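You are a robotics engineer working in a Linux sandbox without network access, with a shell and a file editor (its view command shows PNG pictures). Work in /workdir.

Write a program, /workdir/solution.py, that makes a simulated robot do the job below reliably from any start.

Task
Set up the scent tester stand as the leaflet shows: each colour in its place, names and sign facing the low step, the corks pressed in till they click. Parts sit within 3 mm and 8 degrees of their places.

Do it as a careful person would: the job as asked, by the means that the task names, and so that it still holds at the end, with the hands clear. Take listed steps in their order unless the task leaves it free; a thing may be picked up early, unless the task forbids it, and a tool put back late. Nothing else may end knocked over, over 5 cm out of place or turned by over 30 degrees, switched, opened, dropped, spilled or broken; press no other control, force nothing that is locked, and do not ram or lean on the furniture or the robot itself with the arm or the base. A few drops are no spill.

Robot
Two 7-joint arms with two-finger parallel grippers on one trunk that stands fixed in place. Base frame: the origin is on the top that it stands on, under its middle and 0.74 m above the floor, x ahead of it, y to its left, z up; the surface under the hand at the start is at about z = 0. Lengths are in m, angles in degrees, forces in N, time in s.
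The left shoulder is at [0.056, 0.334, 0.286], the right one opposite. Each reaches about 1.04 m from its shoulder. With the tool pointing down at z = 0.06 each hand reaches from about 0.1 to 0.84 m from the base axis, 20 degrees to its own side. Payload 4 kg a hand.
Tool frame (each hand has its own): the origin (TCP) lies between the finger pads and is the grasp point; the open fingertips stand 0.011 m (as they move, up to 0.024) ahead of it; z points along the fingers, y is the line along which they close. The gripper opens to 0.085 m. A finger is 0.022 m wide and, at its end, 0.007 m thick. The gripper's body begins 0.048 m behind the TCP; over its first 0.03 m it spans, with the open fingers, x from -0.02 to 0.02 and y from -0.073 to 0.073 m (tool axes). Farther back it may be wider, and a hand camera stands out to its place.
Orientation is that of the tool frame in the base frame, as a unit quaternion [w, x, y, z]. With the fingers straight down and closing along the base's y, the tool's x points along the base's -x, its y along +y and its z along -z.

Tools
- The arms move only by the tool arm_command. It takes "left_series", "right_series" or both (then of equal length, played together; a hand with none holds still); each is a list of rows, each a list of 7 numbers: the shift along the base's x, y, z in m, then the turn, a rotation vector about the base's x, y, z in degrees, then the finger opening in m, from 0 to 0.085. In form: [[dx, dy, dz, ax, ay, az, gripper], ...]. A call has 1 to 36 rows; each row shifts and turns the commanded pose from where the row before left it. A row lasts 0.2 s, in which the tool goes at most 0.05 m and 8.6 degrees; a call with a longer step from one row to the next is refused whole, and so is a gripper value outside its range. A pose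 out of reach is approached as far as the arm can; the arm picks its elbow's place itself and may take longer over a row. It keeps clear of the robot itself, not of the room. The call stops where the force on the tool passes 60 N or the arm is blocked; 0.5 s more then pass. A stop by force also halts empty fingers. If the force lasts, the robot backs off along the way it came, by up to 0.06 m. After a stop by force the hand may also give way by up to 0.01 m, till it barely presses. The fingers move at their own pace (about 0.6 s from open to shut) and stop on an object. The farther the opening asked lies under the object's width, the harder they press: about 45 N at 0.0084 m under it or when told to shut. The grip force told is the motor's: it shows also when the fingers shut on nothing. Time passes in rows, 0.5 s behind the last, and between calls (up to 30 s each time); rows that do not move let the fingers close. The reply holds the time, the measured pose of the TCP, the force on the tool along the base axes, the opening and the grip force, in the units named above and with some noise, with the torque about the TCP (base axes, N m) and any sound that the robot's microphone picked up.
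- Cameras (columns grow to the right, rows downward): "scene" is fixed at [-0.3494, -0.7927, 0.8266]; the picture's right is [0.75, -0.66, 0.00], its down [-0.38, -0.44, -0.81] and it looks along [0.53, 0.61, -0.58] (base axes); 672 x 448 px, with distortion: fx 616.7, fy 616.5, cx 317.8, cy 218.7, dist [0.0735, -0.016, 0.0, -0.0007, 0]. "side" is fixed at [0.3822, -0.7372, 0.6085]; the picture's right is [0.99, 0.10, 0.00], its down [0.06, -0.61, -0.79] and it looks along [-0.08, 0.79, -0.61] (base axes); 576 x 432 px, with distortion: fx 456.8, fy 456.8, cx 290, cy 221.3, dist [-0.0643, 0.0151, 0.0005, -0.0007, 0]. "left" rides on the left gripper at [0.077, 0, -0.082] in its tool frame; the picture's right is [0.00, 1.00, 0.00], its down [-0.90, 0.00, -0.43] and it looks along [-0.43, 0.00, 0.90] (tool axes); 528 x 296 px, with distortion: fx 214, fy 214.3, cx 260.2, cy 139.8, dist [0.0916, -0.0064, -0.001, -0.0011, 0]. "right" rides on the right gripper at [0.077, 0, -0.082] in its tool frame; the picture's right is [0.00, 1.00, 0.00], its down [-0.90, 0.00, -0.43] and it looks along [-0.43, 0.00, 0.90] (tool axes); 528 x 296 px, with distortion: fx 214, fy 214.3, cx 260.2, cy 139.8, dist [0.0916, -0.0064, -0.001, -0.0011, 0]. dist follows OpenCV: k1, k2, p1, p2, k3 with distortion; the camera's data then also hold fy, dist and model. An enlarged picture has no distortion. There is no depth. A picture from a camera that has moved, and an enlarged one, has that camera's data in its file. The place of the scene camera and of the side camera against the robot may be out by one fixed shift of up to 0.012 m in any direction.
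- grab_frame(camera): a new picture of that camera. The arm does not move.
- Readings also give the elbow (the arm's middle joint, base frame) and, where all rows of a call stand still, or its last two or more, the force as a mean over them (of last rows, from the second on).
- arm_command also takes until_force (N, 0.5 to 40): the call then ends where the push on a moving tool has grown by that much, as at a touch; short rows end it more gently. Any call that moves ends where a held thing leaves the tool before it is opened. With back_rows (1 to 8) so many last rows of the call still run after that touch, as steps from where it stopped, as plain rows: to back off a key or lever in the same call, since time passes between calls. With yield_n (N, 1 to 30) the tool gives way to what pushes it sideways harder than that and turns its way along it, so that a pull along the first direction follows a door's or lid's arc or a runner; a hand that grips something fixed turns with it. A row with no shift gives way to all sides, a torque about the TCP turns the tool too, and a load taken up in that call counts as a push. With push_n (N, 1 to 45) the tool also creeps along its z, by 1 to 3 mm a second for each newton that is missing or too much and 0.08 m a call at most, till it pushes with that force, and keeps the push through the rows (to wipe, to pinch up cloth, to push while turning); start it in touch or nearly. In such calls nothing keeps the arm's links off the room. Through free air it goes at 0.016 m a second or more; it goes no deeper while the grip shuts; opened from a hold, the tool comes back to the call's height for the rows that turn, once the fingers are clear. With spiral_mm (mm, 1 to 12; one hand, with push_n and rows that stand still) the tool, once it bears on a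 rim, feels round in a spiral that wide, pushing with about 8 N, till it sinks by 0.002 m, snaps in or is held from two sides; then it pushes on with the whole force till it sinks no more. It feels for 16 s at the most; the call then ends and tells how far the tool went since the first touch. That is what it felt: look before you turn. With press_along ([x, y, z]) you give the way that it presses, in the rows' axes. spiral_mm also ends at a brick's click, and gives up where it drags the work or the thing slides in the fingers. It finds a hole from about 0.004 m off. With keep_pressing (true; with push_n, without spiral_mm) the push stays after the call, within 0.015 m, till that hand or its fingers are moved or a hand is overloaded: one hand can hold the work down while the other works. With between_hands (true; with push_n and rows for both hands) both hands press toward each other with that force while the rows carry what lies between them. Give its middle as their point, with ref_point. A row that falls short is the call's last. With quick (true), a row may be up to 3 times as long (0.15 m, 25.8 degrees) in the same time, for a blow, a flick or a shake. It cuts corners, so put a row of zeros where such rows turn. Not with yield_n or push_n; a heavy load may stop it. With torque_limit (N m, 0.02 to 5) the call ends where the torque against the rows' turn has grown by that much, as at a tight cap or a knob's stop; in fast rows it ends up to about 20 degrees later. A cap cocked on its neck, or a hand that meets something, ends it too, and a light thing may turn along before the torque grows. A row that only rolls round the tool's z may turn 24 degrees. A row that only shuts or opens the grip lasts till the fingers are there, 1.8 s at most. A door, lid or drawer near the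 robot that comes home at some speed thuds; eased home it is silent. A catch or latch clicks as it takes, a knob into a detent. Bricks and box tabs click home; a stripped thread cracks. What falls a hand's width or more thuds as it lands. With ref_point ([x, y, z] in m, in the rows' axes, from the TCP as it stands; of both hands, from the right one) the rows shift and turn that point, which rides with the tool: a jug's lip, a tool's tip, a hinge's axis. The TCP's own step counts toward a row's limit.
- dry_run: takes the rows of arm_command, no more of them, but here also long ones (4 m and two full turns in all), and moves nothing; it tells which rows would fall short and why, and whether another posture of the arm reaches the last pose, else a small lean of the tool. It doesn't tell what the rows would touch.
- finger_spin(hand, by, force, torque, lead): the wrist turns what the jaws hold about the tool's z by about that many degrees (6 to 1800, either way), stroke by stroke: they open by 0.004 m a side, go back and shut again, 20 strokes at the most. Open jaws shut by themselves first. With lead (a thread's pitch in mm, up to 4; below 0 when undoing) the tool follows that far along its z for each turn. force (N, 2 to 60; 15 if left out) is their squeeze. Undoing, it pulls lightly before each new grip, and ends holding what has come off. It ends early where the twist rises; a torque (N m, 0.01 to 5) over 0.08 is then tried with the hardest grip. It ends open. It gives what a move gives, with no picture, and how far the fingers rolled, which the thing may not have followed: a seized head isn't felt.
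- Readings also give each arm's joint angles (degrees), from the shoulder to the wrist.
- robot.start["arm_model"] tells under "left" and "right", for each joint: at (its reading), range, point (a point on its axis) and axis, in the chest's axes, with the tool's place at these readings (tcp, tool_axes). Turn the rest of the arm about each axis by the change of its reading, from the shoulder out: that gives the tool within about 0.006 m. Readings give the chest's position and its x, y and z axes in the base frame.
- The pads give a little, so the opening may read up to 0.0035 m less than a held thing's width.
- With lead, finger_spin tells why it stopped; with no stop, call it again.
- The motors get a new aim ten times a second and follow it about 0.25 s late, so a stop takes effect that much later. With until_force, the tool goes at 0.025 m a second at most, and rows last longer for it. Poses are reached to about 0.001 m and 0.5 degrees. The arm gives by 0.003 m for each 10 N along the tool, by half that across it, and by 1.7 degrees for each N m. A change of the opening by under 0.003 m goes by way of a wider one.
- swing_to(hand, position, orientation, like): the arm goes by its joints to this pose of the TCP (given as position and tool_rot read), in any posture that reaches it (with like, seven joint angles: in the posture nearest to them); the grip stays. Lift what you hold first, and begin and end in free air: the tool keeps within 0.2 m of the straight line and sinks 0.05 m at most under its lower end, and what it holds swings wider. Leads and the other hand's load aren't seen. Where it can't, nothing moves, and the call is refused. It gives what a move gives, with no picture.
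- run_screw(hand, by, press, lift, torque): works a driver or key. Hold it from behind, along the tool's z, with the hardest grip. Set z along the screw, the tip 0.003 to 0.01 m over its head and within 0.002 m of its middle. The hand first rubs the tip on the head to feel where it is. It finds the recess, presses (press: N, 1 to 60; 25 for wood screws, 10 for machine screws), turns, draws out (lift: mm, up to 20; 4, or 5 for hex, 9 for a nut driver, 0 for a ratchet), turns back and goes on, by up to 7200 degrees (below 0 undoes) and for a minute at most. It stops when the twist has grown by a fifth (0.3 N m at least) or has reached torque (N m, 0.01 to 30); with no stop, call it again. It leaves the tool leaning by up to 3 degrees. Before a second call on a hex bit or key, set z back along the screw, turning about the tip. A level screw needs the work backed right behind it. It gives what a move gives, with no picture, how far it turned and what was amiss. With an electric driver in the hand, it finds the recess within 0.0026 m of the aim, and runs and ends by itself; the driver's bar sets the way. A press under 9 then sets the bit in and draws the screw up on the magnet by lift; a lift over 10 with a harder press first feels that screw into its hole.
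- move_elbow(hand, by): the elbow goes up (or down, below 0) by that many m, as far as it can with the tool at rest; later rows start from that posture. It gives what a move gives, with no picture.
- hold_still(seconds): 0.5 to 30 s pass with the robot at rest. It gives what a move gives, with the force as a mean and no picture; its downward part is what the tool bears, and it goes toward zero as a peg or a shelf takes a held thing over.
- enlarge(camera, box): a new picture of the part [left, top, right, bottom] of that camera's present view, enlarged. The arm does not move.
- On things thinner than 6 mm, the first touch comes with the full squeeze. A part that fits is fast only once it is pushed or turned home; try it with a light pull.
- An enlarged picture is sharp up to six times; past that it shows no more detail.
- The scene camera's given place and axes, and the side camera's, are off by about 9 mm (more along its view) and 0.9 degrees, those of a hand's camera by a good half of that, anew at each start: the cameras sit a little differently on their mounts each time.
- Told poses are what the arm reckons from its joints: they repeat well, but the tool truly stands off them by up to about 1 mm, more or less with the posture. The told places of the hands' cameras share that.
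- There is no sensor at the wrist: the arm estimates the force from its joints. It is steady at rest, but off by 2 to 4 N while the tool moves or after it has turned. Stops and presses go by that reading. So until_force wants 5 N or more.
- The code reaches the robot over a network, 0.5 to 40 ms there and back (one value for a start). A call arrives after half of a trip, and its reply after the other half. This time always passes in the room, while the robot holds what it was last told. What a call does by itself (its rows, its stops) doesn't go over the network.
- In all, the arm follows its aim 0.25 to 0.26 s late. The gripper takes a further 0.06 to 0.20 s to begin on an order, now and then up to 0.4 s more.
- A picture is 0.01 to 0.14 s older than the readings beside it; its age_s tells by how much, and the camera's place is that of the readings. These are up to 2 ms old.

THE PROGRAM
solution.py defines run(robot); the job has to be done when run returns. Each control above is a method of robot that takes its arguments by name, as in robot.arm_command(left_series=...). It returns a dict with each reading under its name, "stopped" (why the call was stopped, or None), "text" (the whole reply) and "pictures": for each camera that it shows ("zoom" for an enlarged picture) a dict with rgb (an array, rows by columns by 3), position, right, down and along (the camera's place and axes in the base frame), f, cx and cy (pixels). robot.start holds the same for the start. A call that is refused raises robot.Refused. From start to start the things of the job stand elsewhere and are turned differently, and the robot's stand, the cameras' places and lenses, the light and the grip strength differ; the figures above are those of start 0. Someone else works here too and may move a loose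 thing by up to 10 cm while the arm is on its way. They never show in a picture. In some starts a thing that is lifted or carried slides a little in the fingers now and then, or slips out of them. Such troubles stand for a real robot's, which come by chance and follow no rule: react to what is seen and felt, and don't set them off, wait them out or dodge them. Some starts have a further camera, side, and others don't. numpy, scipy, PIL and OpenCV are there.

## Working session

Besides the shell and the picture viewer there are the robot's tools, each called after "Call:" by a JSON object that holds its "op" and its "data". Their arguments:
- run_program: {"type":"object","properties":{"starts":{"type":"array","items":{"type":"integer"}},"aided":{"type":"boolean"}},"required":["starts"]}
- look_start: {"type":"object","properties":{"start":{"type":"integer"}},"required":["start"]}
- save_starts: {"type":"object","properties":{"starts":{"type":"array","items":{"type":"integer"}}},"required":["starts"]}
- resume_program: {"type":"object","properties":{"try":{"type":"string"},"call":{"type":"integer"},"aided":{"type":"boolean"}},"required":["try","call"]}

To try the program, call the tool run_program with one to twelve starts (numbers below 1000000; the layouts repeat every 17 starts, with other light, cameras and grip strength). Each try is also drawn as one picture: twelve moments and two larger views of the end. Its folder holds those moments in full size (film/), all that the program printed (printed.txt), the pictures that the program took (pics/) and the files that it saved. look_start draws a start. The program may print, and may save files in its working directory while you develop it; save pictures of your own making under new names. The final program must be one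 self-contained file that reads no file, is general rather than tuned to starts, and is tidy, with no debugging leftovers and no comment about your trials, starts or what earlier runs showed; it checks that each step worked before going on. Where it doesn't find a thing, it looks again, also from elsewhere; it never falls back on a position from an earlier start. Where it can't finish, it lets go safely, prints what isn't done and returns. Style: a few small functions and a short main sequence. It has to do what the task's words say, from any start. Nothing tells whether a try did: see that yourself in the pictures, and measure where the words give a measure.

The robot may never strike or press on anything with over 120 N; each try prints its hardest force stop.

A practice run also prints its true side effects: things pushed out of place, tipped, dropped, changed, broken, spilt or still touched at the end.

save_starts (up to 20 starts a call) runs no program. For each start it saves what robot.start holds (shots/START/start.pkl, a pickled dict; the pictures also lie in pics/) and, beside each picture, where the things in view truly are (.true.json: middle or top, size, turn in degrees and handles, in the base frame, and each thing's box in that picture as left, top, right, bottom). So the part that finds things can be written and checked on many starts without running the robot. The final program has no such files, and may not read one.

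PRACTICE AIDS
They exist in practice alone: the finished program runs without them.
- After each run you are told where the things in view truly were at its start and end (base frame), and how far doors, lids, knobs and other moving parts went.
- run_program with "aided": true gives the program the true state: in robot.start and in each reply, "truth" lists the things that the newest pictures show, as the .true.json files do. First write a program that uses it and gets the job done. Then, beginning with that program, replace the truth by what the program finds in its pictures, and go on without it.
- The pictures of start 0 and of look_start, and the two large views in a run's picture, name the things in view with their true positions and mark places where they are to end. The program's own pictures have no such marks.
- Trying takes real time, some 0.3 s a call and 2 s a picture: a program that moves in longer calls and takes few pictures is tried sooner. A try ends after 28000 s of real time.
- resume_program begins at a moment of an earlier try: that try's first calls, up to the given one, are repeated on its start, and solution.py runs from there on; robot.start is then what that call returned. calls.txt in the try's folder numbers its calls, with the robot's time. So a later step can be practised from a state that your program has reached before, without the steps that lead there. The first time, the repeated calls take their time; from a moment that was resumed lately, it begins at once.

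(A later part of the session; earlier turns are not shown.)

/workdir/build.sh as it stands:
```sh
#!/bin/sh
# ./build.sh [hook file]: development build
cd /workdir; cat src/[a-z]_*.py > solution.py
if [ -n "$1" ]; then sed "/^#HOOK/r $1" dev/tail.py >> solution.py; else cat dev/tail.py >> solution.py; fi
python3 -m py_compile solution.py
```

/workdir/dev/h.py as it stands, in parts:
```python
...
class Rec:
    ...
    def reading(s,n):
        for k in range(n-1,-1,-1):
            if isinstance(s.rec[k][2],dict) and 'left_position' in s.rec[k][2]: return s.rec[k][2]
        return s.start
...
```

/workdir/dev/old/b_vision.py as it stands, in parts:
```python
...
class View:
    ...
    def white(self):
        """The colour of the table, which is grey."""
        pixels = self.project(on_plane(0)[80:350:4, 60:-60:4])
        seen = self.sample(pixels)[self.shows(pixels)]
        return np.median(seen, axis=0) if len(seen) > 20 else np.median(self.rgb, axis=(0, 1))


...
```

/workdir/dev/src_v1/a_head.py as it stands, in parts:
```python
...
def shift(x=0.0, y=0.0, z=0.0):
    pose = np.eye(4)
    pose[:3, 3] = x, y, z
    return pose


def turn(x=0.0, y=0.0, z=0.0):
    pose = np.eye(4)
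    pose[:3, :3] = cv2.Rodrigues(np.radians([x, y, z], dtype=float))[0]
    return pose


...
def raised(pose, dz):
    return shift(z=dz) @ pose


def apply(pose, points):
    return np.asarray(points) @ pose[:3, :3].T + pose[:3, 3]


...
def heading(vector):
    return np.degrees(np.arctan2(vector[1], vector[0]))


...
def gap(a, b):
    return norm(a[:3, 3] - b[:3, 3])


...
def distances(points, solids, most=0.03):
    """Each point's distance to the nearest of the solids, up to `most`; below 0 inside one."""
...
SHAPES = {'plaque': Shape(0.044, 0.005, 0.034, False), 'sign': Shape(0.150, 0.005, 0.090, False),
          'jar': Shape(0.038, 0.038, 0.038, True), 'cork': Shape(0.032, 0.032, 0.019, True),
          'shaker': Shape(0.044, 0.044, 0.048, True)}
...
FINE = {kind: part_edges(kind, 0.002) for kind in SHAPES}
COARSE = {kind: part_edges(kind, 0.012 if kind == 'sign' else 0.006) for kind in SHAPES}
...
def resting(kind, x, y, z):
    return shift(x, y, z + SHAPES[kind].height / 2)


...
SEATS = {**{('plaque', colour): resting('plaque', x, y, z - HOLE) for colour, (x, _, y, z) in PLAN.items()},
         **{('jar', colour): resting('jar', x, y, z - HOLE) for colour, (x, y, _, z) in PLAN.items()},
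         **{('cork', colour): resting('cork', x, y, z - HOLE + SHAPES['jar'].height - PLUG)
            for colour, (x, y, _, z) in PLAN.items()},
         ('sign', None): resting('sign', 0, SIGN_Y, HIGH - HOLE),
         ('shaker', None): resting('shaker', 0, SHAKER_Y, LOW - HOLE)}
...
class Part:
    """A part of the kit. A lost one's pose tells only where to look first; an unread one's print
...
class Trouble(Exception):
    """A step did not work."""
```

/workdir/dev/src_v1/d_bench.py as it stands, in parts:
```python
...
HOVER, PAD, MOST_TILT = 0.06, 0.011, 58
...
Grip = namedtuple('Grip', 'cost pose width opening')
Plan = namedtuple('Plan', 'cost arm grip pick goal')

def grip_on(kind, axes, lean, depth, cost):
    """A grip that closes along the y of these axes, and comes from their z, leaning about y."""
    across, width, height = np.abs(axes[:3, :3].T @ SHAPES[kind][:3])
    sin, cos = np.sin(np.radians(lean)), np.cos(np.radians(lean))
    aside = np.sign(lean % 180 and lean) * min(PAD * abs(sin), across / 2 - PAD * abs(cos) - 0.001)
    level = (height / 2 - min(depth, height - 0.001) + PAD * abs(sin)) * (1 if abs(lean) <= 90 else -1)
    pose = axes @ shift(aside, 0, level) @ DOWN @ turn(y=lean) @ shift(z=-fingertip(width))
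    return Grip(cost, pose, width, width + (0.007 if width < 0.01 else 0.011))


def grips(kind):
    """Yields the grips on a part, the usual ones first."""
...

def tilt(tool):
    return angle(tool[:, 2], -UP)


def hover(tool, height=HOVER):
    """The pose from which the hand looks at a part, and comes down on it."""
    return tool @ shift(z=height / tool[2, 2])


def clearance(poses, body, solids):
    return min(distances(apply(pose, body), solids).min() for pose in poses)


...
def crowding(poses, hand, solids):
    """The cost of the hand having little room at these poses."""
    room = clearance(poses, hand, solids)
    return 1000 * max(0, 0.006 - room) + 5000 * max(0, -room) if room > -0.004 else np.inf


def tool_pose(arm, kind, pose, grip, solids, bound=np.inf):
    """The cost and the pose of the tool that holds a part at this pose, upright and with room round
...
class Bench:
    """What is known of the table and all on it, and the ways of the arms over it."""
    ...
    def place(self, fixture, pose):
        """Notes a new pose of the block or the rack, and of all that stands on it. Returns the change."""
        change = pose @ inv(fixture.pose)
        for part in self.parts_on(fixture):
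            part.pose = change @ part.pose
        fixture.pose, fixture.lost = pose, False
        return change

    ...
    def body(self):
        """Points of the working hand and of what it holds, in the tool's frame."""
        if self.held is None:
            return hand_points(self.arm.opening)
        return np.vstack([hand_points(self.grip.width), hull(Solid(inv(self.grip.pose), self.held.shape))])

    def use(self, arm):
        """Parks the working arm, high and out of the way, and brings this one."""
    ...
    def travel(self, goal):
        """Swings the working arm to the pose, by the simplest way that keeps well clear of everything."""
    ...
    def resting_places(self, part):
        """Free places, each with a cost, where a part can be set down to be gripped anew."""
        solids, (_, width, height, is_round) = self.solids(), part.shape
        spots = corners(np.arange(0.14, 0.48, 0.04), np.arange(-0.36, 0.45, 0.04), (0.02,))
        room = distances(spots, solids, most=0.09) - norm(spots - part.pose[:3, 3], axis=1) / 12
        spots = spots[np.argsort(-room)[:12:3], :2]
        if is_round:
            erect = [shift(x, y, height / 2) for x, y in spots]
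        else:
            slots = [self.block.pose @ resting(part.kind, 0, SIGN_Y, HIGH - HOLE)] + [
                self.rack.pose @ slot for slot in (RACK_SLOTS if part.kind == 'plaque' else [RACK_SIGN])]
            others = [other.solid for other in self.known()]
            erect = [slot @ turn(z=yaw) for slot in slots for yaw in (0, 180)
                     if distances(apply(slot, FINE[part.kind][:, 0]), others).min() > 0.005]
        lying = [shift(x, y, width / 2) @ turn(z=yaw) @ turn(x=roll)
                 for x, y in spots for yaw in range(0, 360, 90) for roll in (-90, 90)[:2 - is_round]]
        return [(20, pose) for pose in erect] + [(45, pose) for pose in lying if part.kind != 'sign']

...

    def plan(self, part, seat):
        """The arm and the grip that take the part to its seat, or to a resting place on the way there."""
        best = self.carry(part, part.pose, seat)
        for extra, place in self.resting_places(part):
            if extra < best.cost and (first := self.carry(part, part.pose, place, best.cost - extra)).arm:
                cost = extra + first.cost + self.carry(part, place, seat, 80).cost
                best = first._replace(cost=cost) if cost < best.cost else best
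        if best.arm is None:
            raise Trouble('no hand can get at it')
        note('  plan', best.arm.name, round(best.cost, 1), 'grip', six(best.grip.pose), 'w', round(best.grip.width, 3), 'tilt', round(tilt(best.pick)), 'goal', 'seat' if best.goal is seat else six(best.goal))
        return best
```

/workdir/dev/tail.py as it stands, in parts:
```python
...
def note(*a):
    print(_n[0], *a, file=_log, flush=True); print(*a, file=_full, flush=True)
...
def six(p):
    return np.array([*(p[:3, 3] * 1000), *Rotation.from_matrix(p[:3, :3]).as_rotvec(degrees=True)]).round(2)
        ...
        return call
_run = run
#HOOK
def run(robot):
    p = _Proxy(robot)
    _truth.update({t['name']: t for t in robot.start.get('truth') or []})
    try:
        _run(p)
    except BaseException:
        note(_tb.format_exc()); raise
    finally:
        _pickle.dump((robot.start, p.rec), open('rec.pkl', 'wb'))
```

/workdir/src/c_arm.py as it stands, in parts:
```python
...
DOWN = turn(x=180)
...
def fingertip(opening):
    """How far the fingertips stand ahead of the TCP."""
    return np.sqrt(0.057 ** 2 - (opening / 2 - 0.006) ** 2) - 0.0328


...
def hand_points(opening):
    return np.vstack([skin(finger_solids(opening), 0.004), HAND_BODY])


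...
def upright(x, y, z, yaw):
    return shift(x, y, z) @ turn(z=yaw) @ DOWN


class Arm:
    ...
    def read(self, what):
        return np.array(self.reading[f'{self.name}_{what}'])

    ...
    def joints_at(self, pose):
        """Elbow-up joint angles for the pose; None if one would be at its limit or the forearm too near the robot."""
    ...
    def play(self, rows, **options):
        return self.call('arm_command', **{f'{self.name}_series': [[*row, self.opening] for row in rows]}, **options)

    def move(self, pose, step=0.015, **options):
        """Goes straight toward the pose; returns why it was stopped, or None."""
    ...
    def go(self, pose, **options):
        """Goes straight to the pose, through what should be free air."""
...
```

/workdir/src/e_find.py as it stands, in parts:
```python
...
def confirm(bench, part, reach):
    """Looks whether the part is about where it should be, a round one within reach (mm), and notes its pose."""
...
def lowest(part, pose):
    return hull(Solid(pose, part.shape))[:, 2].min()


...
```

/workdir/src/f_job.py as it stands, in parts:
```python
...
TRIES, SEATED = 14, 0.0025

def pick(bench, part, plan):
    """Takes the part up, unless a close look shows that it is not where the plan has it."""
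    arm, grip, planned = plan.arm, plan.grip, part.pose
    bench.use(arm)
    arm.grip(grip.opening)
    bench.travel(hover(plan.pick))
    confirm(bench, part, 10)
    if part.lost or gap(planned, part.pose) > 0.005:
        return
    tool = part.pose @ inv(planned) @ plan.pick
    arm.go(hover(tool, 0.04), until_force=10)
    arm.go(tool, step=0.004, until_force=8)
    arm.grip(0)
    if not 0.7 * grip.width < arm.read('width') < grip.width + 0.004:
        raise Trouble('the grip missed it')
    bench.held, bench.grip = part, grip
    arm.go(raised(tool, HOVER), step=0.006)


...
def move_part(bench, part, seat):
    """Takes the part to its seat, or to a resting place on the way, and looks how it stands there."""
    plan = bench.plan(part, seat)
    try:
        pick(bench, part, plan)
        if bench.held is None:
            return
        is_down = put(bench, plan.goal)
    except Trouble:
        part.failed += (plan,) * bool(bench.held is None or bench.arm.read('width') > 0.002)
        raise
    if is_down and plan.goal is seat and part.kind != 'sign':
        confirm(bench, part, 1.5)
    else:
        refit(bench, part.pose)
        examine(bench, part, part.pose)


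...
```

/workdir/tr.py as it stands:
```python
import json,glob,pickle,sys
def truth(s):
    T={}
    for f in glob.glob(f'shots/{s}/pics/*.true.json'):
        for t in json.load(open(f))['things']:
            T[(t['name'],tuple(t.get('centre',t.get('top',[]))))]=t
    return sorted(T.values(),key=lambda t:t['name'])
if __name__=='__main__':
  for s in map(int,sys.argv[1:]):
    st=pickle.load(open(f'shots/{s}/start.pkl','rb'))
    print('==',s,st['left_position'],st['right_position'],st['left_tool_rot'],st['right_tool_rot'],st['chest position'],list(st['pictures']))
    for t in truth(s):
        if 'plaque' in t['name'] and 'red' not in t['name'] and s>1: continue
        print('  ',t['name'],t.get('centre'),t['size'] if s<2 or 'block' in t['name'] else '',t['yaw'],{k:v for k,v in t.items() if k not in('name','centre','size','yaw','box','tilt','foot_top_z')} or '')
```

```bash
cd /workdir; python3 - <<'E'
def sub(f,a,b,n=1):
    s=open(f).read(); assert s.count(a)>=1,(f,a); open(f,'w').write(s.replace(a,b,n))
sub('src/d_bench.py',"Plan = namedtuple('Plan', 'cost arm grip pick goal')","""# A plan whose grip has no width drags the part; one with a wall then tips it up against that wall.
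Plan = namedtuple('Plan', 'cost arm grip pick goal wall', defaults=[None])""")
sub('src/d_bench.py',"""def tilt(tool):""","""def fingertips(part):
    \"\"\"The fingertips set on top of a part, as a grip in an upright frame at its middle.\"\"\"
    opening, axis = 0.06 if part.kind == 'sign' else 0.004, np.abs(part.pose[2, :3]).argmax()
    top = part.shape[axis] / 2 / abs(part.pose[2, axis])
    return Grip(0, shift(z=top + fingertip(opening)) @ DOWN, 0, opening)


def dragged(pose, start, goal):
    \"\"\"The poses that something goes through which rides on a part, as that is dragged toward a goal.\"\"\"
    middle, (x, y), yaw = shift(*start[:3, 3]), (goal - start)[:2, 3], heading((goal @ inv(start))[:, 0])
    return np.array([middle @ shift(x * k, y * k) @ turn(z=yaw * k) @ inv(middle) @ pose for k in np.linspace(0, 1, 12)])


def tipping(wall, yaw):
    \"\"\"The tool's poses as the fingertips push the lying sign to a wall and lift its edge in an arc, bearing
    on it all the way. The wall's frame lies at its foot, with y into it.\"\"\"
    _, thickness, height, _ = SHAPES['sign']
    slopes = np.radians(np.arange(0, 91, 5))
    radii = height - np.interp(slopes, np.radians([45, 60, 90]), [0, 0.002, 0.002])
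    ys = np.interp(slopes, np.radians([0, 45]), [0.003, 0.008]) - radii * np.cos(slopes) - 0.7 * thickness * np.sin(slopes)
    zs = radii * np.sin(slopes) + 0.3 * thickness * np.cos(slopes)
    return np.array([wall @ upright(0, y - PAD, z + fingertip(0.06), yaw) for y, z in [(ys[0] - 0.014, zs[0]), *zip(ys, zs)]])


def tilt(tool):""")
sub('src/d_bench.py',"""    def plan(self, part, seat):
""","""    def can_follow(self, arm, tools, opening, solids):
        tools = np.vstack([tools, raised(tools[[0, -1]], HOVER)])
        return all(arm.joints_at(tool) is not None for tool in tools) and crowding(tools, hand_points(opening), solids) < 4

    def drag(self, part, goals):
        \"\"\"The plan that drags the part to the first of the goals, each a pose and a wall or None, that has a free way.\"\"\"
        solids, points, grip = self.solids(but=part), COARSE[part.kind][:, 0], fingertips(part)
        least = min(0, clearance([part.pose], points, solids)) - 0.001
        for goal, wall in goals:
            if clearance(dragged(part.pose, part.pose, goal), points, solids) < least:
                continue
            for arm, yaw in itertools.product(sorted(self.arms, key=lambda arm: arm is not self.arm), range(0, 360, 30)):
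                tool = shift(*part.pose[:3, 3]) @ turn(z=heading(part.pose[:, 0]) + yaw) @ grip.pose
                tools = dragged(tool, part.pose, goal)
                if self.can_follow(arm, tools, grip.opening, solids) and (wall is None or self.can_follow(
                        arm, tipping(wall, heading((inv(wall) @ tools[-1])[:, 0])), grip.opening, solids)):
                    return Plan(0, arm, grip, tool, goal, wall)
        return None

    def open_places(self, part):
        \"\"\"Yields places near a part that have more room round them, the best first.\"\"\"
        ways = np.array([turn(z=yaw)[:3, 0] * far for yaw in range(0, 360, 15) for far in (0.025, 0.05, 0.09, 0.14)])
        solids, points = self.solids(but=part), apply(part.pose, COARSE[part.kind][:, 0])
        now, *rooms = (distances(points + way, solids, most=0.06).min() for way in (0, *ways))
        for k in np.argsort(norm(ways, axis=1) / 8 - rooms):
            x, y, _ = part.pose[:3, 3] + ways[k]
            if rooms[k] > now + 0.004 and 0.1 < x < 0.6 and abs(y) < 0.5:
                yield shift(*ways[k]) @ part.pose, None

    def wall_places(self, sign):
        \"\"\"Places where the sign, lying flat, has its lower edge by a side of the rack or the block, the nearest first.\"\"\"
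        places, face_up = [], sign.pose[2, 1] < 0
        for (pose, shape), side in itertools.product((self.rack.solids[0], self.block.solids[0]), range(4)):
            half_x, half_y = np.roll(shape[:2], side) / 2
            for x in np.linspace(0.05 - half_x, half_x - 0.05, 3):
                wall = pose @ turn(z=90 * side) @ shift(x, -half_y, -shape.height / 2)
                goal = wall @ shift(0, -0.048, 0.0025) @ turn(x=90) @ turn(z=180 * face_up)
                places.append((gap(goal, sign.pose) + abs(x), goal, wall))
        return [place[1:] for place in sorted(places, key=lambda place: place[0])]

    def plan(self, part, seat):
""")
sub('src/d_bench.py',"""        if best.arm is None:
            raise Trouble('no hand can get at it')
""","""        if best.arm is None or len(part.failed) > 3 or clearance(
                [best.pick], hand_points(best.grip.opening), self.solids(but=part)) < 0:
            is_flat_sign = part.kind == 'sign' and lowest(part, part.pose) > part.pose[2, 3] - 0.004 < 0
            best = is_flat_sign and self.drag(part, self.wall_places(part)) or self.drag(part, self.open_places(part)) or best
        if best.arm is None:
            raise Trouble('no hand can get at it')
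""")
sub('src/d_bench.py',"lowest(part, part.pose) > part.pose[2, 3] - 0.004 < 0","part.pose[2, 3] < 0.005")
sub('src/d_bench.py',"'goal', 'seat' if best.goal is seat else six(best.goal))","'goal', 'seat' if best.goal is seat else six(best.goal), 'WALL' * (best.wall is not None))")
sub('src/d_bench.py',"""            erect = [slot @ turn(z=yaw) for slot in slots for yaw in (0, 180)
                     if distances(apply(slot, FINE[part.kind][:, 0]), others).min() > 0.005]
""","""            sideways = shift(z=(length - height) / 2)
            erect = [slot @ turn(z=yaw) @ way for slot in slots for yaw in (0, 180)
                     for way in (turn(), sideways @ turn(y=90))
                     if distances(apply(slot, FINE[part.kind][:, 0]), others).min() > 0.005]
""")
sub('src/d_bench.py',"solids, (_, width, height, is_round) = self.solids(), part.shape","solids, (length, width, height, is_round) = self.solids(), part.shape")

sub('src/f_job.py','''def pick(bench, part, plan):
    """Takes the part up, unless a close look shows that it is not where the plan has it."""
    arm, grip, planned = plan.arm, plan.grip, part.pose
    bench.use(arm)
    arm.grip(grip.opening)
    bench.travel(hover(plan.pick))
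    confirm(bench, part, 10)
    if part.lost or gap(planned, part.pose) > 0.005:
        return
    tool = part.pose @ inv(planned) @ plan.pick
    arm.go(hover(tool, 0.04), until_force=10)
    arm.go(tool, step=0.004, until_force=8)
''','''def approach(bench, part, plan):
    """Brings the hand over the part and looks at it. Returns the tool's pose on the part, or None
    if that is not where the plan has it."""
    planned = part.pose
    bench.use(plan.arm)
    plan.arm.grip(plan.grip.opening)
    bench.travel(hover(plan.pick))
    confirm(bench, part, 10)
    return None if part.lost or gap(planned, part.pose) > 0.005 else part.pose @ inv(planned) @ plan.pick


def drag(bench, part, plan, tool):
    """Drags a part with the fingertips on top of it; then tips it up, if the plan has a wall for that."""
    arm = bench.arm
    arm.go(raised(tool, 0.025), until_force=10)
    if not arm.move(raised(tool, -0.01), step=0.002, until_force=6):
        raise Trouble('the fingertips missed it')
    arm.move(dragged(arm.aim, part.pose, plan.goal)[-1], step=0.005, push_n=6)
    arm.aim, part.pose = arm.pose, plan.goal
    note('  dragged', six(arm.pose), arm.read('contact_force'))
    arm.go(raised(arm.aim, 0.03))
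    if plan.wall is not None:
        start, *arc = tipping(plan.wall, heading((inv(plan.wall) @ arm.aim)[:, 0]))
        arm.go(raised(start, 0.03))
        arm.go(start, step=0.004, until_force=8)
        arm.go(arc[0], step=0.002, until_force=25)
        if arm.play([[*(b - a)[:3, 3], 0, 0, 0] for a, b in itertools.pairwise(arc)], until_force=25):
            arm.aim = arm.pose
            raise Trouble('it does not tip up')
        arm.aim, part.pose = arc[-1], plan.wall @ resting('sign', 0, 0.005, 0)
        note('  tipped', six(inv(arm.aim) @ arm.pose), arm.read('contact_force'))
        arm.go(raised(arm.aim, 0.03), step=0.002)


def pick(bench, part, grip, tool):
    arm = bench.arm
    arm.go(hover(tool, 0.04), until_force=10)
    arm.go(tool, step=0.004, until_force=8)
''')
sub('src/f_job.py','''    plan = bench.plan(part, seat)
    try:
        pick(bench, part, plan)
        if bench.held is None:
            return
        is_down = put(bench, plan.goal)
''','''    plan, is_down = bench.plan(part, seat), False
    try:
        tool = approach(bench, part, plan)
        if tool is None:
            return
        if plan.grip.width:
            pick(bench, part, plan.grip, tool)
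            is_down = put(bench, plan.goal)
        else:
            drag(bench, part, plan, tool)
            part.failed = ()
''')
sub('dev/tail.py',"_run = run\n","""_run = run
_advance = advance
def advance(bench, part, key):
    L = lambda a: None if a is None else np.round(a, 6).tolist()
    state = dict(arms=[(L(a.mount), L(a.white), a.opening) for a in bench.arms], arm=bench.arms.index(bench.arm), fixtures=[L(f.pose) for f in (bench.block, bench.rack, bench.leaflet)],
                 parts=[(p.kind, p.colour, L(p.pose), p.lost, p.unread, p.done) for p in bench.parts], key=key)
    print(_n[0], state, file=open('states.txt', 'a'))
    return _advance(bench, part, key)
def _restore(bench, state):
    for a, (m, w, o) in zip(bench.arms, state['arms']):
        a.mount, a.white, a.opening = np.array(m), np.array(w, np.float32), o
        a.picture = a.robot.grab_frame(camera=a.name)['pictures'][a.name]
    bench.arm = bench.arms[state['arm']]
    for f, p in zip((bench.block, bench.rack, bench.leaflet), state['fixtures']): f.pose = np.array(p)
    bench.parts = [Part(k, c, np.array(p), l, u, d) for k, c, p, l, u, d in state['parts']]
""")
E
cat > dev/resume.py <<'E'
# python3 dev/resume.py run call [count] [extra hook]: a build that goes on from that moment
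import sys,subprocess
run,n=sys.argv[1:3]; count=int(sys.argv[3]) if len(sys.argv)>3 else 1
st=[l.split(' ',1)[1] for l in open(f'runs/{run}/states.txt') if l.split(' ',1)[0]==n][-1]
open('/tmp/hook_resume.py','w').write(f"""_state = {st}
def _run(robot):
    bench = Bench(robot); _restore(bench, _state); keys = list(SEATS)
    try:
        for key in keys[keys.index(_state['key']):][:{count}]: install(bench, key)
    except Trouble as t: print('Stopped', t)
"""+(open(sys.argv[4]).read() if len(sys.argv)>4 else ''))
subprocess.run(['./build.sh','/tmp/hook_resume.py'])
E
cat > dev/hook_drop.py <<'E'
# development only: lets parts fall on purpose, to practise the recovery
_put = put; _dropped = set(); _rng = [None]
_all = dict(SEATS); _install = install; TRIES = 9
def install(bench, key):
    if key in _KEEP:
        try: _install(bench, key)
        except Trouble as t: print('FAILED', key, t); raise
def put(bench, goal):
    part, arm = bench.held, bench.arm
    if _rng[0] is None: _rng[0] = np.random.default_rng(int(abs(bench.block.pose[0, 3]) * 1e7))
    rng = _rng[0]
    if part not in _dropped and part.kind in _DROP:
        _dropped.add(part)
        tool = tool_pose(arm, part.kind, goal, bench.grip, bench.solids())[1]
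        share = rng.choice([0, 0, 0.3, 0.6, 1])
        pose = (raised(tool, HOVER) if share > 0.5 else arm.aim).copy()
        pose[:3, 3] = arm.aim[:3, 3] * (1 - share) + raised(tool, HOVER)[:3, 3] * share + (*rng.normal(0, 0.01, 2), 0.02 * (0 < share < 1))
        pose = pose @ turn(*rng.normal(0, 8, 2))
        if arm.joints_at(pose) is not None and clearance([pose], bench.body(), bench.solids()) > 0.008: bench.travel(pose)
        note('DROP', share, six(arm.pose))
        arm.opening = 0.085; arm.play([[0] * 6] * 4); arm.opening = 0; arm.play([[0] * 6])
    return _put(bench, goal)
E
(echo "_KEEP = [('plaque', 'red')]; _DROP = ['plaque']"; cat dev/hook_drop.py) > /tmp/h.py; ./build.sh /tmp/h.py
```

```text
(no output)
```

Call:
{"op": "run_program", "data": {"starts": [9], "aided": true}}

```text
start 9: the program ran to its end; ended at 995 s after 365 calls; force stops 0; side effects: none; picture: runs/017_start9/film.png
truly, at the start (base frame, m): stepped tester block middle [0.386, 0.046, 0.023], turned -85.0 degrees; red scent tester middle [0.353, -0.258, 0.019], turned 38.0 degrees; red name plaque middle [0.378, 0.25, 0.023], turned -59.0 degrees; blue scent tester middle [0.487, -0.259, 0.019], turned 96.0 degrees; blue name plaque middle [0.395, 0.33, 0.023], turned -59.0 degrees; green scent tester middle [0.441, -0.351, 0.019], turned -159.0 degrees; green name plaque middle [0.317, 0.353, 0.023], turned -59.0 degrees; yellow scent tester middle [0.144, 0.023, 0.019], turned -72.0 degrees; yellow name plaque middle [0.426, 0.279, 0.023], turned -59.0 degrees; black scent tester middle [0.218, -0.038, 0.019], turned -71.0 degrees; black name plaque middle [0.347, 0.302, 0.023], turned -59.0 degrees; purple scent tester middle [0.341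, -0.184, 0.019], turned -155.0 degrees; purple name plaque middle [0.364, 0.381, 0.023], turned -59.0 degrees; tester sign middle [0.442, 0.358, 0.051], turned -59.0 degrees; steel shaker middle [0.581, 0.336, 0.024], turned 165.0 degrees; tester cork middle [0.33, -0.432, 0.01], turned 62.0 degrees
truly, at the end (base frame, m): stepped tester block middle [0.384, 0.045, 0.023], turned -84.0 degrees; red scent tester middle [0.353, -0.258, 0.019], turned 38.0 degrees; red name plaque middle [0.464, 0.051, 0.058], turned -14.0 degrees; blue scent tester middle [0.487, -0.259, 0.019], turned 96.0 degrees; blue name plaque middle [0.394, 0.33, 0.023], turned -59.0 degrees; green scent tester middle [0.441, -0.351, 0.019], turned -159.0 degrees; green name plaque middle [0.316, 0.353, 0.023], turned -59.0 degrees; yellow scent tester middle [0.144, 0.023, 0.019], turned -72.0 degrees; yellow name plaque middle [0.425, 0.278, 0.023], turned -59.0 degrees; black scent tester middle [0.218, -0.038, 0.019], turned -71.0 degrees; black name plaque middle [0.347, 0.302, 0.023], turned -59.0 degrees; purple scent tester middle [0.341, -0.184, 0.019], turned -155.0 degrees; purple name plaque middle [0.364, 0.381, 0.023], turned -59.0 degrees; tester sign middle [0.442, 0.358, 0.051], turned -59.0 degrees; steel shaker middle [0.581, 0.336, 0.024], turned 165.0 degrees; tester cork middle [0.33, -0.432, 0.01], turned 62.0 degrees
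FAILED ('plaque', 'red') the fingers are empty
Stopped, as the fingers are empty. Not done: red plaque, blue plaque, green plaque, yellow plaque, black plaque, purple plaque, red jar, blue jar, green jar, yellow jar, black jar, purple jar, red cork, blue cork, green cork, yellow cork, black cork, purple cork, the sign, the shaker
```

```bash
cd /workdir; cat > lg.sh <<'E'
#!/bin/sh
grep -v "refit\|colours\|rough\|close\|inks\|^[0-9]* calib\|^[0-9]* rack\|^[0-9]* stock" runs/$1/log.txt | sed "s/; the commanded pose.*\(got\|one\)//; s/stopped \(in row [0-9]* \)*([a-z]* hand): //; s/  */ /g" | cut -c1-${W:-180}
E
chmod +x lg.sh; ./lg.sh 017_start9
```

```text
55 == plaque red
55 plan right 2.4 grip [ 0. 0. 29.09 180. 0. 0. ] w 0.005 tilt 0 goal seat 
61 confirm [-1.7 -0.04 0. 0.36 0. -0.33] 0.8 | T [-0.3 0.2 0. ] tilt 0/0 yaw -59/-59.0
66 DROP 0.6 [ 374.8 190.2 149.9 125.29 -115.38 -3.76]
67 MOVED red name plaque [0.371, 0.187, 0.121] -85.0 9 -> [0.291, 0.211, 0.003] 175.0 90
68 TROUBLE the fingers are empty ([0.291, 0.211, 0.003], 175.0, 90)
99 settled [289.91 211.22 2.5 89.93 -4.26 -4.26] unread | T [-1.1 0.2 -0.5] tilt 90/90 yaw -5/175.0
99 plan left 31.3 grip [ -0. 20.08 20.76 107.28 107.28 -33.83] w 0.044 tilt 55 goal seat 
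103 confirm [ 0.78 0. 1.39 -0. 0.17 -0. ] 0.79 | T [-0.4 -1.2 -0.5] tilt 90/90 yaw -5/175.0
107 MOVED red name plaque [0.291, 0.212, 0.003] 175.0 90 -> [0.291, 0.212, 0.063] 175.0 90
108 MOVED red name plaque [0.291, 0.212, 0.063] 175.0 90 -> [0.298, 0.175, 0.107] 141.0 124
109 MOVED red name plaque [0.298, 0.175, 0.107] 141.0 124 -> [0.381, 0.139, 0.111] 95.0 179
110 MOVED red name plaque [0.381, 0.139, 0.111] 95.0 179 -> [0.381, 0.139, 0.087] 95.0 179
113 MOVED red name plaque [0.381, 0.139, 0.087] 95.0 179 -> [0.381, 0.138, 0.073] 95.0 180
114 MOVED red name plaque [0.381, 0.138, 0.073] 95.0 180 -> [0.381, 0.138, 0.053] 95.0 180
114 stop 1.3 []
120 confirm [ 0.21 -3.34 -0.14 -10.07 -0.02 0.02] 0.75 | T [-4. -0.8 -0.1] tilt 10/180 yaw -86/95.0
120 plan left 4.5 grip [ 0. 0. 29.09 180. 0. 0. ] w 0.005 tilt 10 goal seat 
126 confirm [ 0.43 0.12 -0. 0.38 0. -0.05] 0.41 | T [-3.1 -0.5 -0.2] tilt 10/180 yaw -85/95.0
129 MOVED red name plaque [0.381, 0.138, 0.053] 95.0 180 -> [0.382, 0.138, 0.053] 95.0 174
130 MOVED red name plaque [0.382, 0.138, 0.053] 95.0 174 -> [0.379, 0.138, 0.113] 95.0 171
131 MOVED red name plaque [0.379, 0.138, 0.113] 95.0 171 -> [0.38, 0.139, 0.113] 94.0 179
132 MOVED red name plaque [0.38, 0.139, 0.113] 94.0 179 -> [0.381, 0.138, 0.088] 94.0 179
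135 MOVED red name plaque [0.381, 0.138, 0.088] 94.0 179 -> [0.377, 0.138, 0.075] 95.0 179
136 MOVED red name plaque [0.377, 0.138, 0.075] 95.0 179 -> [0.378, 0.138, 0.063] 95.0 180
136 stop 10.2 []
137 MOVED red name plaque [0.378, 0.138, 0.063] 95.0 180 -> [0.379, 0.137, 0.053] 95.0 179
137 #137 arm_com l {'push_n': 10, 'spiral_mm': 2.5, 'press_along': [0, 0, -1]} t=301.9 p=[0.3787, 0.1365, 0.0821] F=[1.1, -0.4, -0.4] w=0.0049 g=30.4 STOP it sank and bears again, 
137 spiral [ 1.3 -0.7 0. ] []
144 confirm [ 0.19 0.43 -0. 0.17 0. -0.16] 0.66 | T [-1. -0.8 -0. ] tilt 0/180 yaw -85/95.0
157 settled [378.26 137.7 52.65 121.5 132.81 0. ] | T [-0.7 -0.3 -0.4] tilt 180/180 yaw 95/95.0
157 plan left 114.0 grip [ -7.51 0. -25.04 0. 35. -0. ] w 0.005 tilt 35 goal [464.67 52.74 58. 65.35 71.71 -65.35] 
163 confirm [-0.22 0.22 0. 0. -0. 0.34] 0.57 | T [-0.3 -1.1 -0.4] tilt 180/180 yaw 95/95.0
167 MOVED red name plaque [0.379, 0.138, 0.053] 95.0 180 -> [0.379, 0.137, 0.113] 95.0 180
168 MOVED red name plaque [0.379, 0.137, 0.113] 95.0 180 -> [0.269, 0.058, 0.135] 119.0 117
169 MOVED red name plaque [0.269, 0.058, 0.135] 119.0 117 -> [0.464, 0.054, 0.116] 82.0 90
170 MOVED red name plaque [0.464, 0.054, 0.116] 82.0 90 -> [0.465, 0.054, 0.092] 75.0 90
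173 MOVED red name plaque [0.465, 0.054, 0.092] 64.0 90 -> [0.466, 0.054, 0.079] 58.0 90
174 MOVED red name plaque [0.466, 0.054, 0.079] 58.0 90 -> [0.465, 0.054, 0.06] 59.0 90
174 stop 3.5 []
175 #175 arm_com l {'push_n': 10, 'spiral_mm': 2.5, 'press_along': [0, 0, -1]} t=404.0 p=[0.4615, 0.0801, 0.0691] F=[-1.2, -0.1, -0.9] w=0.0052 g=30.2 STOP it sank and bears again,
175 spiral [-1.6 1.7 3.6] []
193 settled [464.28 54.14 58.85 65.32 71.73 -65.32] | T [-0.7 -0.9 0.8] tilt 90/90 yaw -175/-112.0
193 plan left 0 grip [ 0. 0. 46.06 180. 0. 0. ] w 0 tilt 0 goal [514.28 54.14 58.85 65.32 71.73 -65.32] 
199 confirm [ 0. 0.12 0.92 -0.56 -0. 0. ] 0.64 | T [-0.9 -0.2 0.8] tilt 90/90 yaw -174/-112.0
202 dragged [ 514.7 53.1 88.5 8.45 -179.57 -0. ] [-3. -1. -0.2]
242 settled [463.66 52.79 59.09 65.57 71.59 -65.57] | T [-0.3 -0.2 1.1] tilt 90/90 yaw -86/-13.0
242 plan left 0 grip [ 0. 0. 46.06 180. 0. 0. ] w 0 tilt 0 goal [513.66 52.79 59.09 65.57 71.59 -65.57] 
248 confirm [ 0. -0.17 0.2 -0.53 -0. 0. ] 0.75 | T [-1.1 -0.6 1.1] tilt 90/90 yaw -86/-13.0
251 #251 arm_com l {'push_n': 6} t=627.7 p=[0.4698, 0.0529, 0.104] F=[0.7, 2.1, 0.6] w=0.004 g=0.1 STOP the held thing left the tool 
251 dragged [ 469.8 52.9 104. -131.53 122.71 0.54] [0.7 2.1 0.6]
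291 settled [463.41 52.92 58.94 65.18 71.81 -65.18] | T [-0.6 -1.1 0.9] tilt 90/90 yaw 0/-112.0
291 plan left 0 grip [ 0. 0. 46.06 180. 0. 0. ] w 0 tilt 0 goal [513.41 52.92 58.94 65.18 71.81 -65.18] 
297 confirm [ 0. -0.26 -0.04 -0.43 0. -0. ] 0.63 | T [-0.9 -1.6 0.9] tilt 90/90 yaw 0/-112.0
300 #300 arm_com l {'push_n': 6} t=782.0 p=[0.4839, 0.0522, 0.1038] F=[0.7, -1.3, -0.6] w=0.004 g=0.1 STOP the held thing left the tool 
300 dragged [483.9 52.2 103.8 179.89 0.18 0.18] [ 0.7 -1.3 -0.6]
340 settled [463.97 52.68 58.86 65.46 71.65 -65.46] | T [-0. -0.3 0.9] tilt 90/90 yaw -174/-163.0
340 plan left 0 grip [ 0. 0. 46.06 180. 0. 0. ] w 0 tilt 0 goal [513.97 52.68 58.86 65.46 71.65 -65.46] 
346 confirm [ 0. -0.58 -0.05 -0.61 -0. -0. ] 0.62 | T [0.1 0.1 0.9] tilt 90/90 yaw -173/-163.0
349 dragged [ 513.6 53.2 86.1 9.17 -179.54 0.18] [-0.5 -0.7 -0.4]
```

```bash
cd /workdir; cat >> dev/h.py <<'E'
def bench_at(run,n):
    R=Rec(run); st=eval([l.split(' ',1)[1] for l in open(f'/workdir/runs/{run}/states.txt') if l.split(' ',1)[0]==str(n)][-1])
    R.start={**R.start,**R.reading(n)}; b=Bench(R)
    for a,(m,w,o) in zip(b.arms,st['arms']):
        a.mount,a.white,a.opening=np.array(m),np.array(w,np.float32),o; R.mount[a.name],R.white[a.name]=a.mount,a.white
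    b.arm=b.arms[st['arm']]
    for f,p in zip((b.block,b.rack,b.leaflet),st['fixtures']): f.pose=np.array(p)
    b.parts=[Part(k,c,np.array(p),l,u,d) for k,c,p,l,u,d in st['parts']]
    b.R,b.key=R,st['key']; b.seat=b.block.pose@SEATS[b.key]
    b.part=min([p for p in b.parts if not p.done and p.kind==b.key[0] and p.colour in (b.key[1],'tan')],key=lambda p:gap(p.pose,b.seat))
    return b
E
cut -d' ' -f1 runs/017_start9/states.txt | tr '\n' ' '; cat > /tmp/t4.py <<'E'
exec(open('dev/h.py').read())
b=bench_at('017_start9',193); p=b.part; solids=b.solids(but=p)
print(p.pose.round(2))
for g in grips('plaque'):
    if g.width>0.01: continue
    t0,t1=p.pose@g.pose,b.seat@g.pose
    if max(tilt(t0),tilt(t1))>58: continue
    print(six(g.pose),round(tilt(t0)),round(tilt(t1)),[[a.joints_at(t) is not None for t in (t0,t1)] for a in b.arms],[round(clearance([t],hand_points(g.opening),solids)*1000,1) for t in (t0,t1)], t0[:3,2],t1[:3,2])
E
python3 /tmp/t4.py
```

```text
55 70 120 144 157 193 216 265 314 [[-0.    1.    0.09  0.46]
 [-0.    0.09 -1.    0.05]
 [-1.   -0.    0.    0.06]
 [ 0.    0.    0.    1.  ]]
[ -7.51   0.    10.04 171.67   0.    54.13] 55 35 [[True, True], [True, True]] [np.float64(-4.5), np.float64(-9.1)] [-0.08  0.82 -0.57] [ 0.05 -0.57 -0.82]
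[ -7.51   0.    25.04 171.67   0.    54.13] 55 35 [[True, True], [True, True]] [np.float64(-2.5), np.float64(5.9)] [-0.08  0.82 -0.57] [ 0.05 -0.57 -0.82]
[ -7.51  -0.    10.04   0.   145.     0.  ] 55 35 [[True, True], [True, True]] [np.float64(-2.5), np.float64(-9.1)] [-0.08  0.82 -0.57] [ 0.05 -0.57 -0.82]
[ -7.51  -0.    25.04   0.   145.     0.  ] 55 35 [[True, True], [True, True]] [np.float64(-2.5), np.float64(5.9)] [-0.08  0.82 -0.57] [ 0.05 -0.57 -0.82]
[ -9.26   0.     8.81 166.3    0.    68.88] 45 45 [[True, False], [True, False]] [np.float64(-2.8), np.float64(-9.1)] [-0.07  0.7  -0.71] [ 0.07 -0.7  -0.71]
[ -9.26   0.    23.81 166.3    0.    68.88] 45 45 [[True, False], [True, False]] [np.float64(-2.8), np.float64(5.9)] [-0.07  0.7  -0.71] [ 0.07 -0.7  -0.71]
[ -9.26  -0.     8.81   0.   135.     0.  ] 45 45 [[True, True], [True, False]] [np.float64(-2.8), np.float64(-9.1)] [-0.07  0.7  -0.71] [ 0.07 -0.7  -0.71]
[ -9.26  -0.    23.81   0.   135.     0.  ] 45 45 [[True, True], [True, False]] [np.float64(-2.8), np.float64(5.9)] [-0.07  0.7  -0.71] [ 0.07 -0.7  -0.71]
[-10.72   0.     6.83 159.66   0.    83.11] 35 55 [[True, False], [True, False]] [np.float64(-2.6), np.float64(-9.1)] [-0.05  0.57 -0.82] [ 0.08 -0.82 -0.57]
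[-10.72   0.    21.83 159.66   0.    83.11] 35 55 [[True, False], [True, False]] [np.float64(-2.6), np.float64(5.9)] [-0.05  0.57 -0.82] [ 0.08 -0.82 -0.57]
[-10.72  -0.     6.83   0.   125.     0.  ] 35 55 [[True, True], [True, False]] [np.float64(-2.6), np.float64(-9.1)] [-0.05  0.57 -0.82] [ 0.08 -0.82 -0.57]
[-10.72  -0.    21.83   0.   125.     0.  ] 35 55 [[True, True], [True, False]] [np.float64(-2.6), np.float64(5.9)] [-0.05  0.57 -0.82] [ 0.08 -0.82 -0.57]
```

```bash
cd /workdir; python3 - <<'E'
def sub(f,a,b,n=1):
    s=open(f).read(); assert s.count(a)>=1,(f,a); open(f,'w').write(s.replace(a,b,n))
sub('src/d_bench.py',"""    aside = np.sign(lean % 180 and lean) * min(PAD * abs(sin), across / 2 - PAD * abs(cos) - 0.001)
""","""    aside = np.sign(lean % 180 and lean) * ((depth - across / 2) * sin ** 2 if width < 0.01 else
                                            min(PAD * abs(sin), across / 2 - PAD * abs(cos) - 0.001))
""")
sub('src/d_bench.py',"least = min(0, clearance([part.pose], points, solids)) - 0.001","least = np.clip(clearance([part.pose], points, solids), -0.003, 0) - 0.001")
sub('src/f_job.py',"""        confirm(bench, part, 1.5)
""","""        confirm(bench, part, 1.5)
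        part.pose = bench.block.pose @ inv(block) @ seat
""")
sub('src/f_job.py',"plan, is_down = bench.plan(part, seat), False","plan, block, is_down = bench.plan(part, seat), bench.block.pose, False")
s=open('dev/hook_drop.py').read()
s=s.replace("np.random.default_rng(int(abs(bench.block.pose[0, 3]) * 1e7))","np.random.default_rng(int(abs(bench.arms[0].robot.start['left_position'][1]) * 1e4) + _SEED)")
open('dev/hook_drop.py','w').write(s)
E
(echo "_KEEP = [('sign', None)]; _DROP = ['sign']; _SEED = 0"; cat dev/hook_drop.py) > /tmp/h.py; ./build.sh /tmp/h.py
```

```text
(no output)
```

Call:
{"op": "run_program", "data": {"starts": [2,3], "aided": true}}

```text
start 2: the program ran to its end; ended at 1053 s after 329 calls; force stops 0; side effects: none; picture: runs/018_start2/film.png
truly, at the start (base frame, m): stepped tester block middle [0.271, 0.124, 0.023], turned 5.0 degrees; red scent tester middle [0.163, -0.15, 0.019], turned 4.0 degrees; red name plaque middle [0.275, 0.288, 0.023], turned -83.0 degrees; blue scent tester middle [0.071, 0.215, 0.019], turned -9.0 degrees; blue name plaque middle [0.321, 0.355, 0.023], turned -83.0 degrees; green scent tester middle [-0.027, -0.126, 0.019], turned 54.0 degrees; green name plaque middle [0.259, 0.407, 0.023], turned -83.0 degrees; yellow scent tester middle [0.201, -0.034, 0.019], turned 0.0 degrees; yellow name plaque middle [0.329, 0.295, 0.023], turned -83.0 degrees; black scent tester middle [0.549, -0.249, 0.019], turned 66.0 degrees; black name plaque middle [0.267, 0.347, 0.023], turned -83.0 degrees; purple scent tester middle [0.289, -0.058, 0.019], turned 142.0 degrees; purple name plaque middle [0.313, 0.414, 0.023], turned -83.0 degrees; tester sign middle [0.376, 0.362, 0.051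], turned -83.0 degrees; steel shaker middle [0.06, 0.085, 0.024], turned -175.0 degrees; tester cork middle [0.1, 0.023, 0.01], turned -96.0 degrees
truly, at the end (base frame, m): stepped tester block middle [0.262, 0.148, 0.023], turned 5.0 degrees; red scent tester middle [0.163, -0.15, 0.019], turned 4.0 degrees; red name plaque middle [0.274, 0.293, 0.023], turned -83.0 degrees; blue scent tester middle [0.071, 0.215, 0.019], turned -9.0 degrees; blue name plaque middle [0.321, 0.359, 0.023], turned -82.0 degrees; green scent tester middle [-0.027, -0.126, 0.019], turned 54.0 degrees; green name plaque middle [0.259, 0.411, 0.023], turned -82.0 degrees; yellow scent tester middle [0.201, -0.034, 0.019], turned 0.0 degrees; yellow name plaque middle [0.33, 0.3, 0.023], turned -82.0 degrees; black scent tester middle [0.549, -0.249, 0.019], turned 66.0 degrees; black name plaque middle [0.267, 0.351, 0.023], turned -82.0 degrees; purple scent tester middle [0.289, -0.058, 0.019], turned 142.0 degrees; purple name plaque middle [0.313, 0.418, 0.023], turned -82.0 degrees; tester sign middle [0.35, 0.254, 0.048], turned 30.0 degrees; steel shaker middle [0.06, 0.085, 0.024], turned -175.0 degrees; tester cork middle [0.1, 0.023, 0.01], turned -96.0 degrees
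FAILED ('sign', None) no hand can get at it
Stopped, as no hand can get at it. Not done: the sign, the shaker

start 3: the program ran to its end; ended at 1059 s after 299 calls; force stops 0; side effects: none; picture: runs/018_start3/film.png
truly, at the start (base frame, m): stepped tester block middle [0.38, 0.032, 0.023], turned 0.0 degrees; red scent tester middle [0.443, -0.38, 0.019], turned -104.0 degrees; red name plaque middle [0.286, 0.218, 0.023], turned -100.0 degrees; blue scent tester middle [0.447, -0.201, 0.019], turned -86.0 degrees; blue name plaque middle [0.351, 0.267, 0.023], turned -100.0 degrees; green scent tester middle [0.194, -0.158, 0.019], turned 60.0 degrees; green name plaque middle [0.308, 0.336, 0.023], turned -100.0 degrees; yellow scent tester middle [0.139, -0.263, 0.019], turned -97.0 degrees; yellow name plaque middle [0.34, 0.208, 0.023], turned -100.0 degrees; black scent tester middle [0.665, -0.354, 0.019], turned 20.0 degrees; black name plaque middle [0.297, 0.277, 0.023], turned -100.0 degrees; purple scent tester middle [0.342, -0.17, 0.019], turned -164.0 degrees; purple name plaque middle [0.362, 0.326, 0.023], turned -100.0 degrees; tester sign middle [0.405, 0.257, 0.051], turned -100.0 degrees; steel shaker middle [0.181, 0.076, 0.024], turned 98.0 degrees; tester cork middle [0.39, -0.1, 0.01], turned -104.0 degrees
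truly, at the end (base frame, m): stepped tester block middle [0.38, 0.032, 0.023], turned 0.0 degrees; red scent tester middle [0.443, -0.38, 0.019], turned -104.0 degrees; red name plaque middle [0.286, 0.218, 0.023], turned -100.0 degrees; blue scent tester middle [0.447, -0.201, 0.019], turned -86.0 degrees; blue name plaque middle [0.351, 0.267, 0.023], turned -100.0 degrees; green scent tester middle [0.194, -0.158, 0.019], turned 60.0 degrees; green name plaque middle [0.308, 0.336, 0.023], turned -100.0 degrees; yellow scent tester middle [0.139, -0.263, 0.019], turned -97.0 degrees; yellow name plaque middle [0.34, 0.208, 0.023], turned -100.0 degrees; black scent tester middle [0.665, -0.354, 0.019], turned 20.0 degrees; black name plaque middle [0.297, 0.277, 0.023], turned -100.0 degrees; purple scent tester middle [0.342, -0.17, 0.019], turned -164.0 degrees; purple name plaque middle [0.362, 0.326, 0.023], turned -100.0 degrees; tester sign middle [0.45, 0.188, 0.013], turned 0.0 degrees; steel shaker middle [0.181, 0.076, 0.024], turned 98.0 degrees; tester cork middle [0.39, -0.1, 0.01], turned -104.0 degrees
FAILED ('sign', None) no hand can get at it
Stopped, as no hand can get at it. Not done: the sign, the shaker
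```

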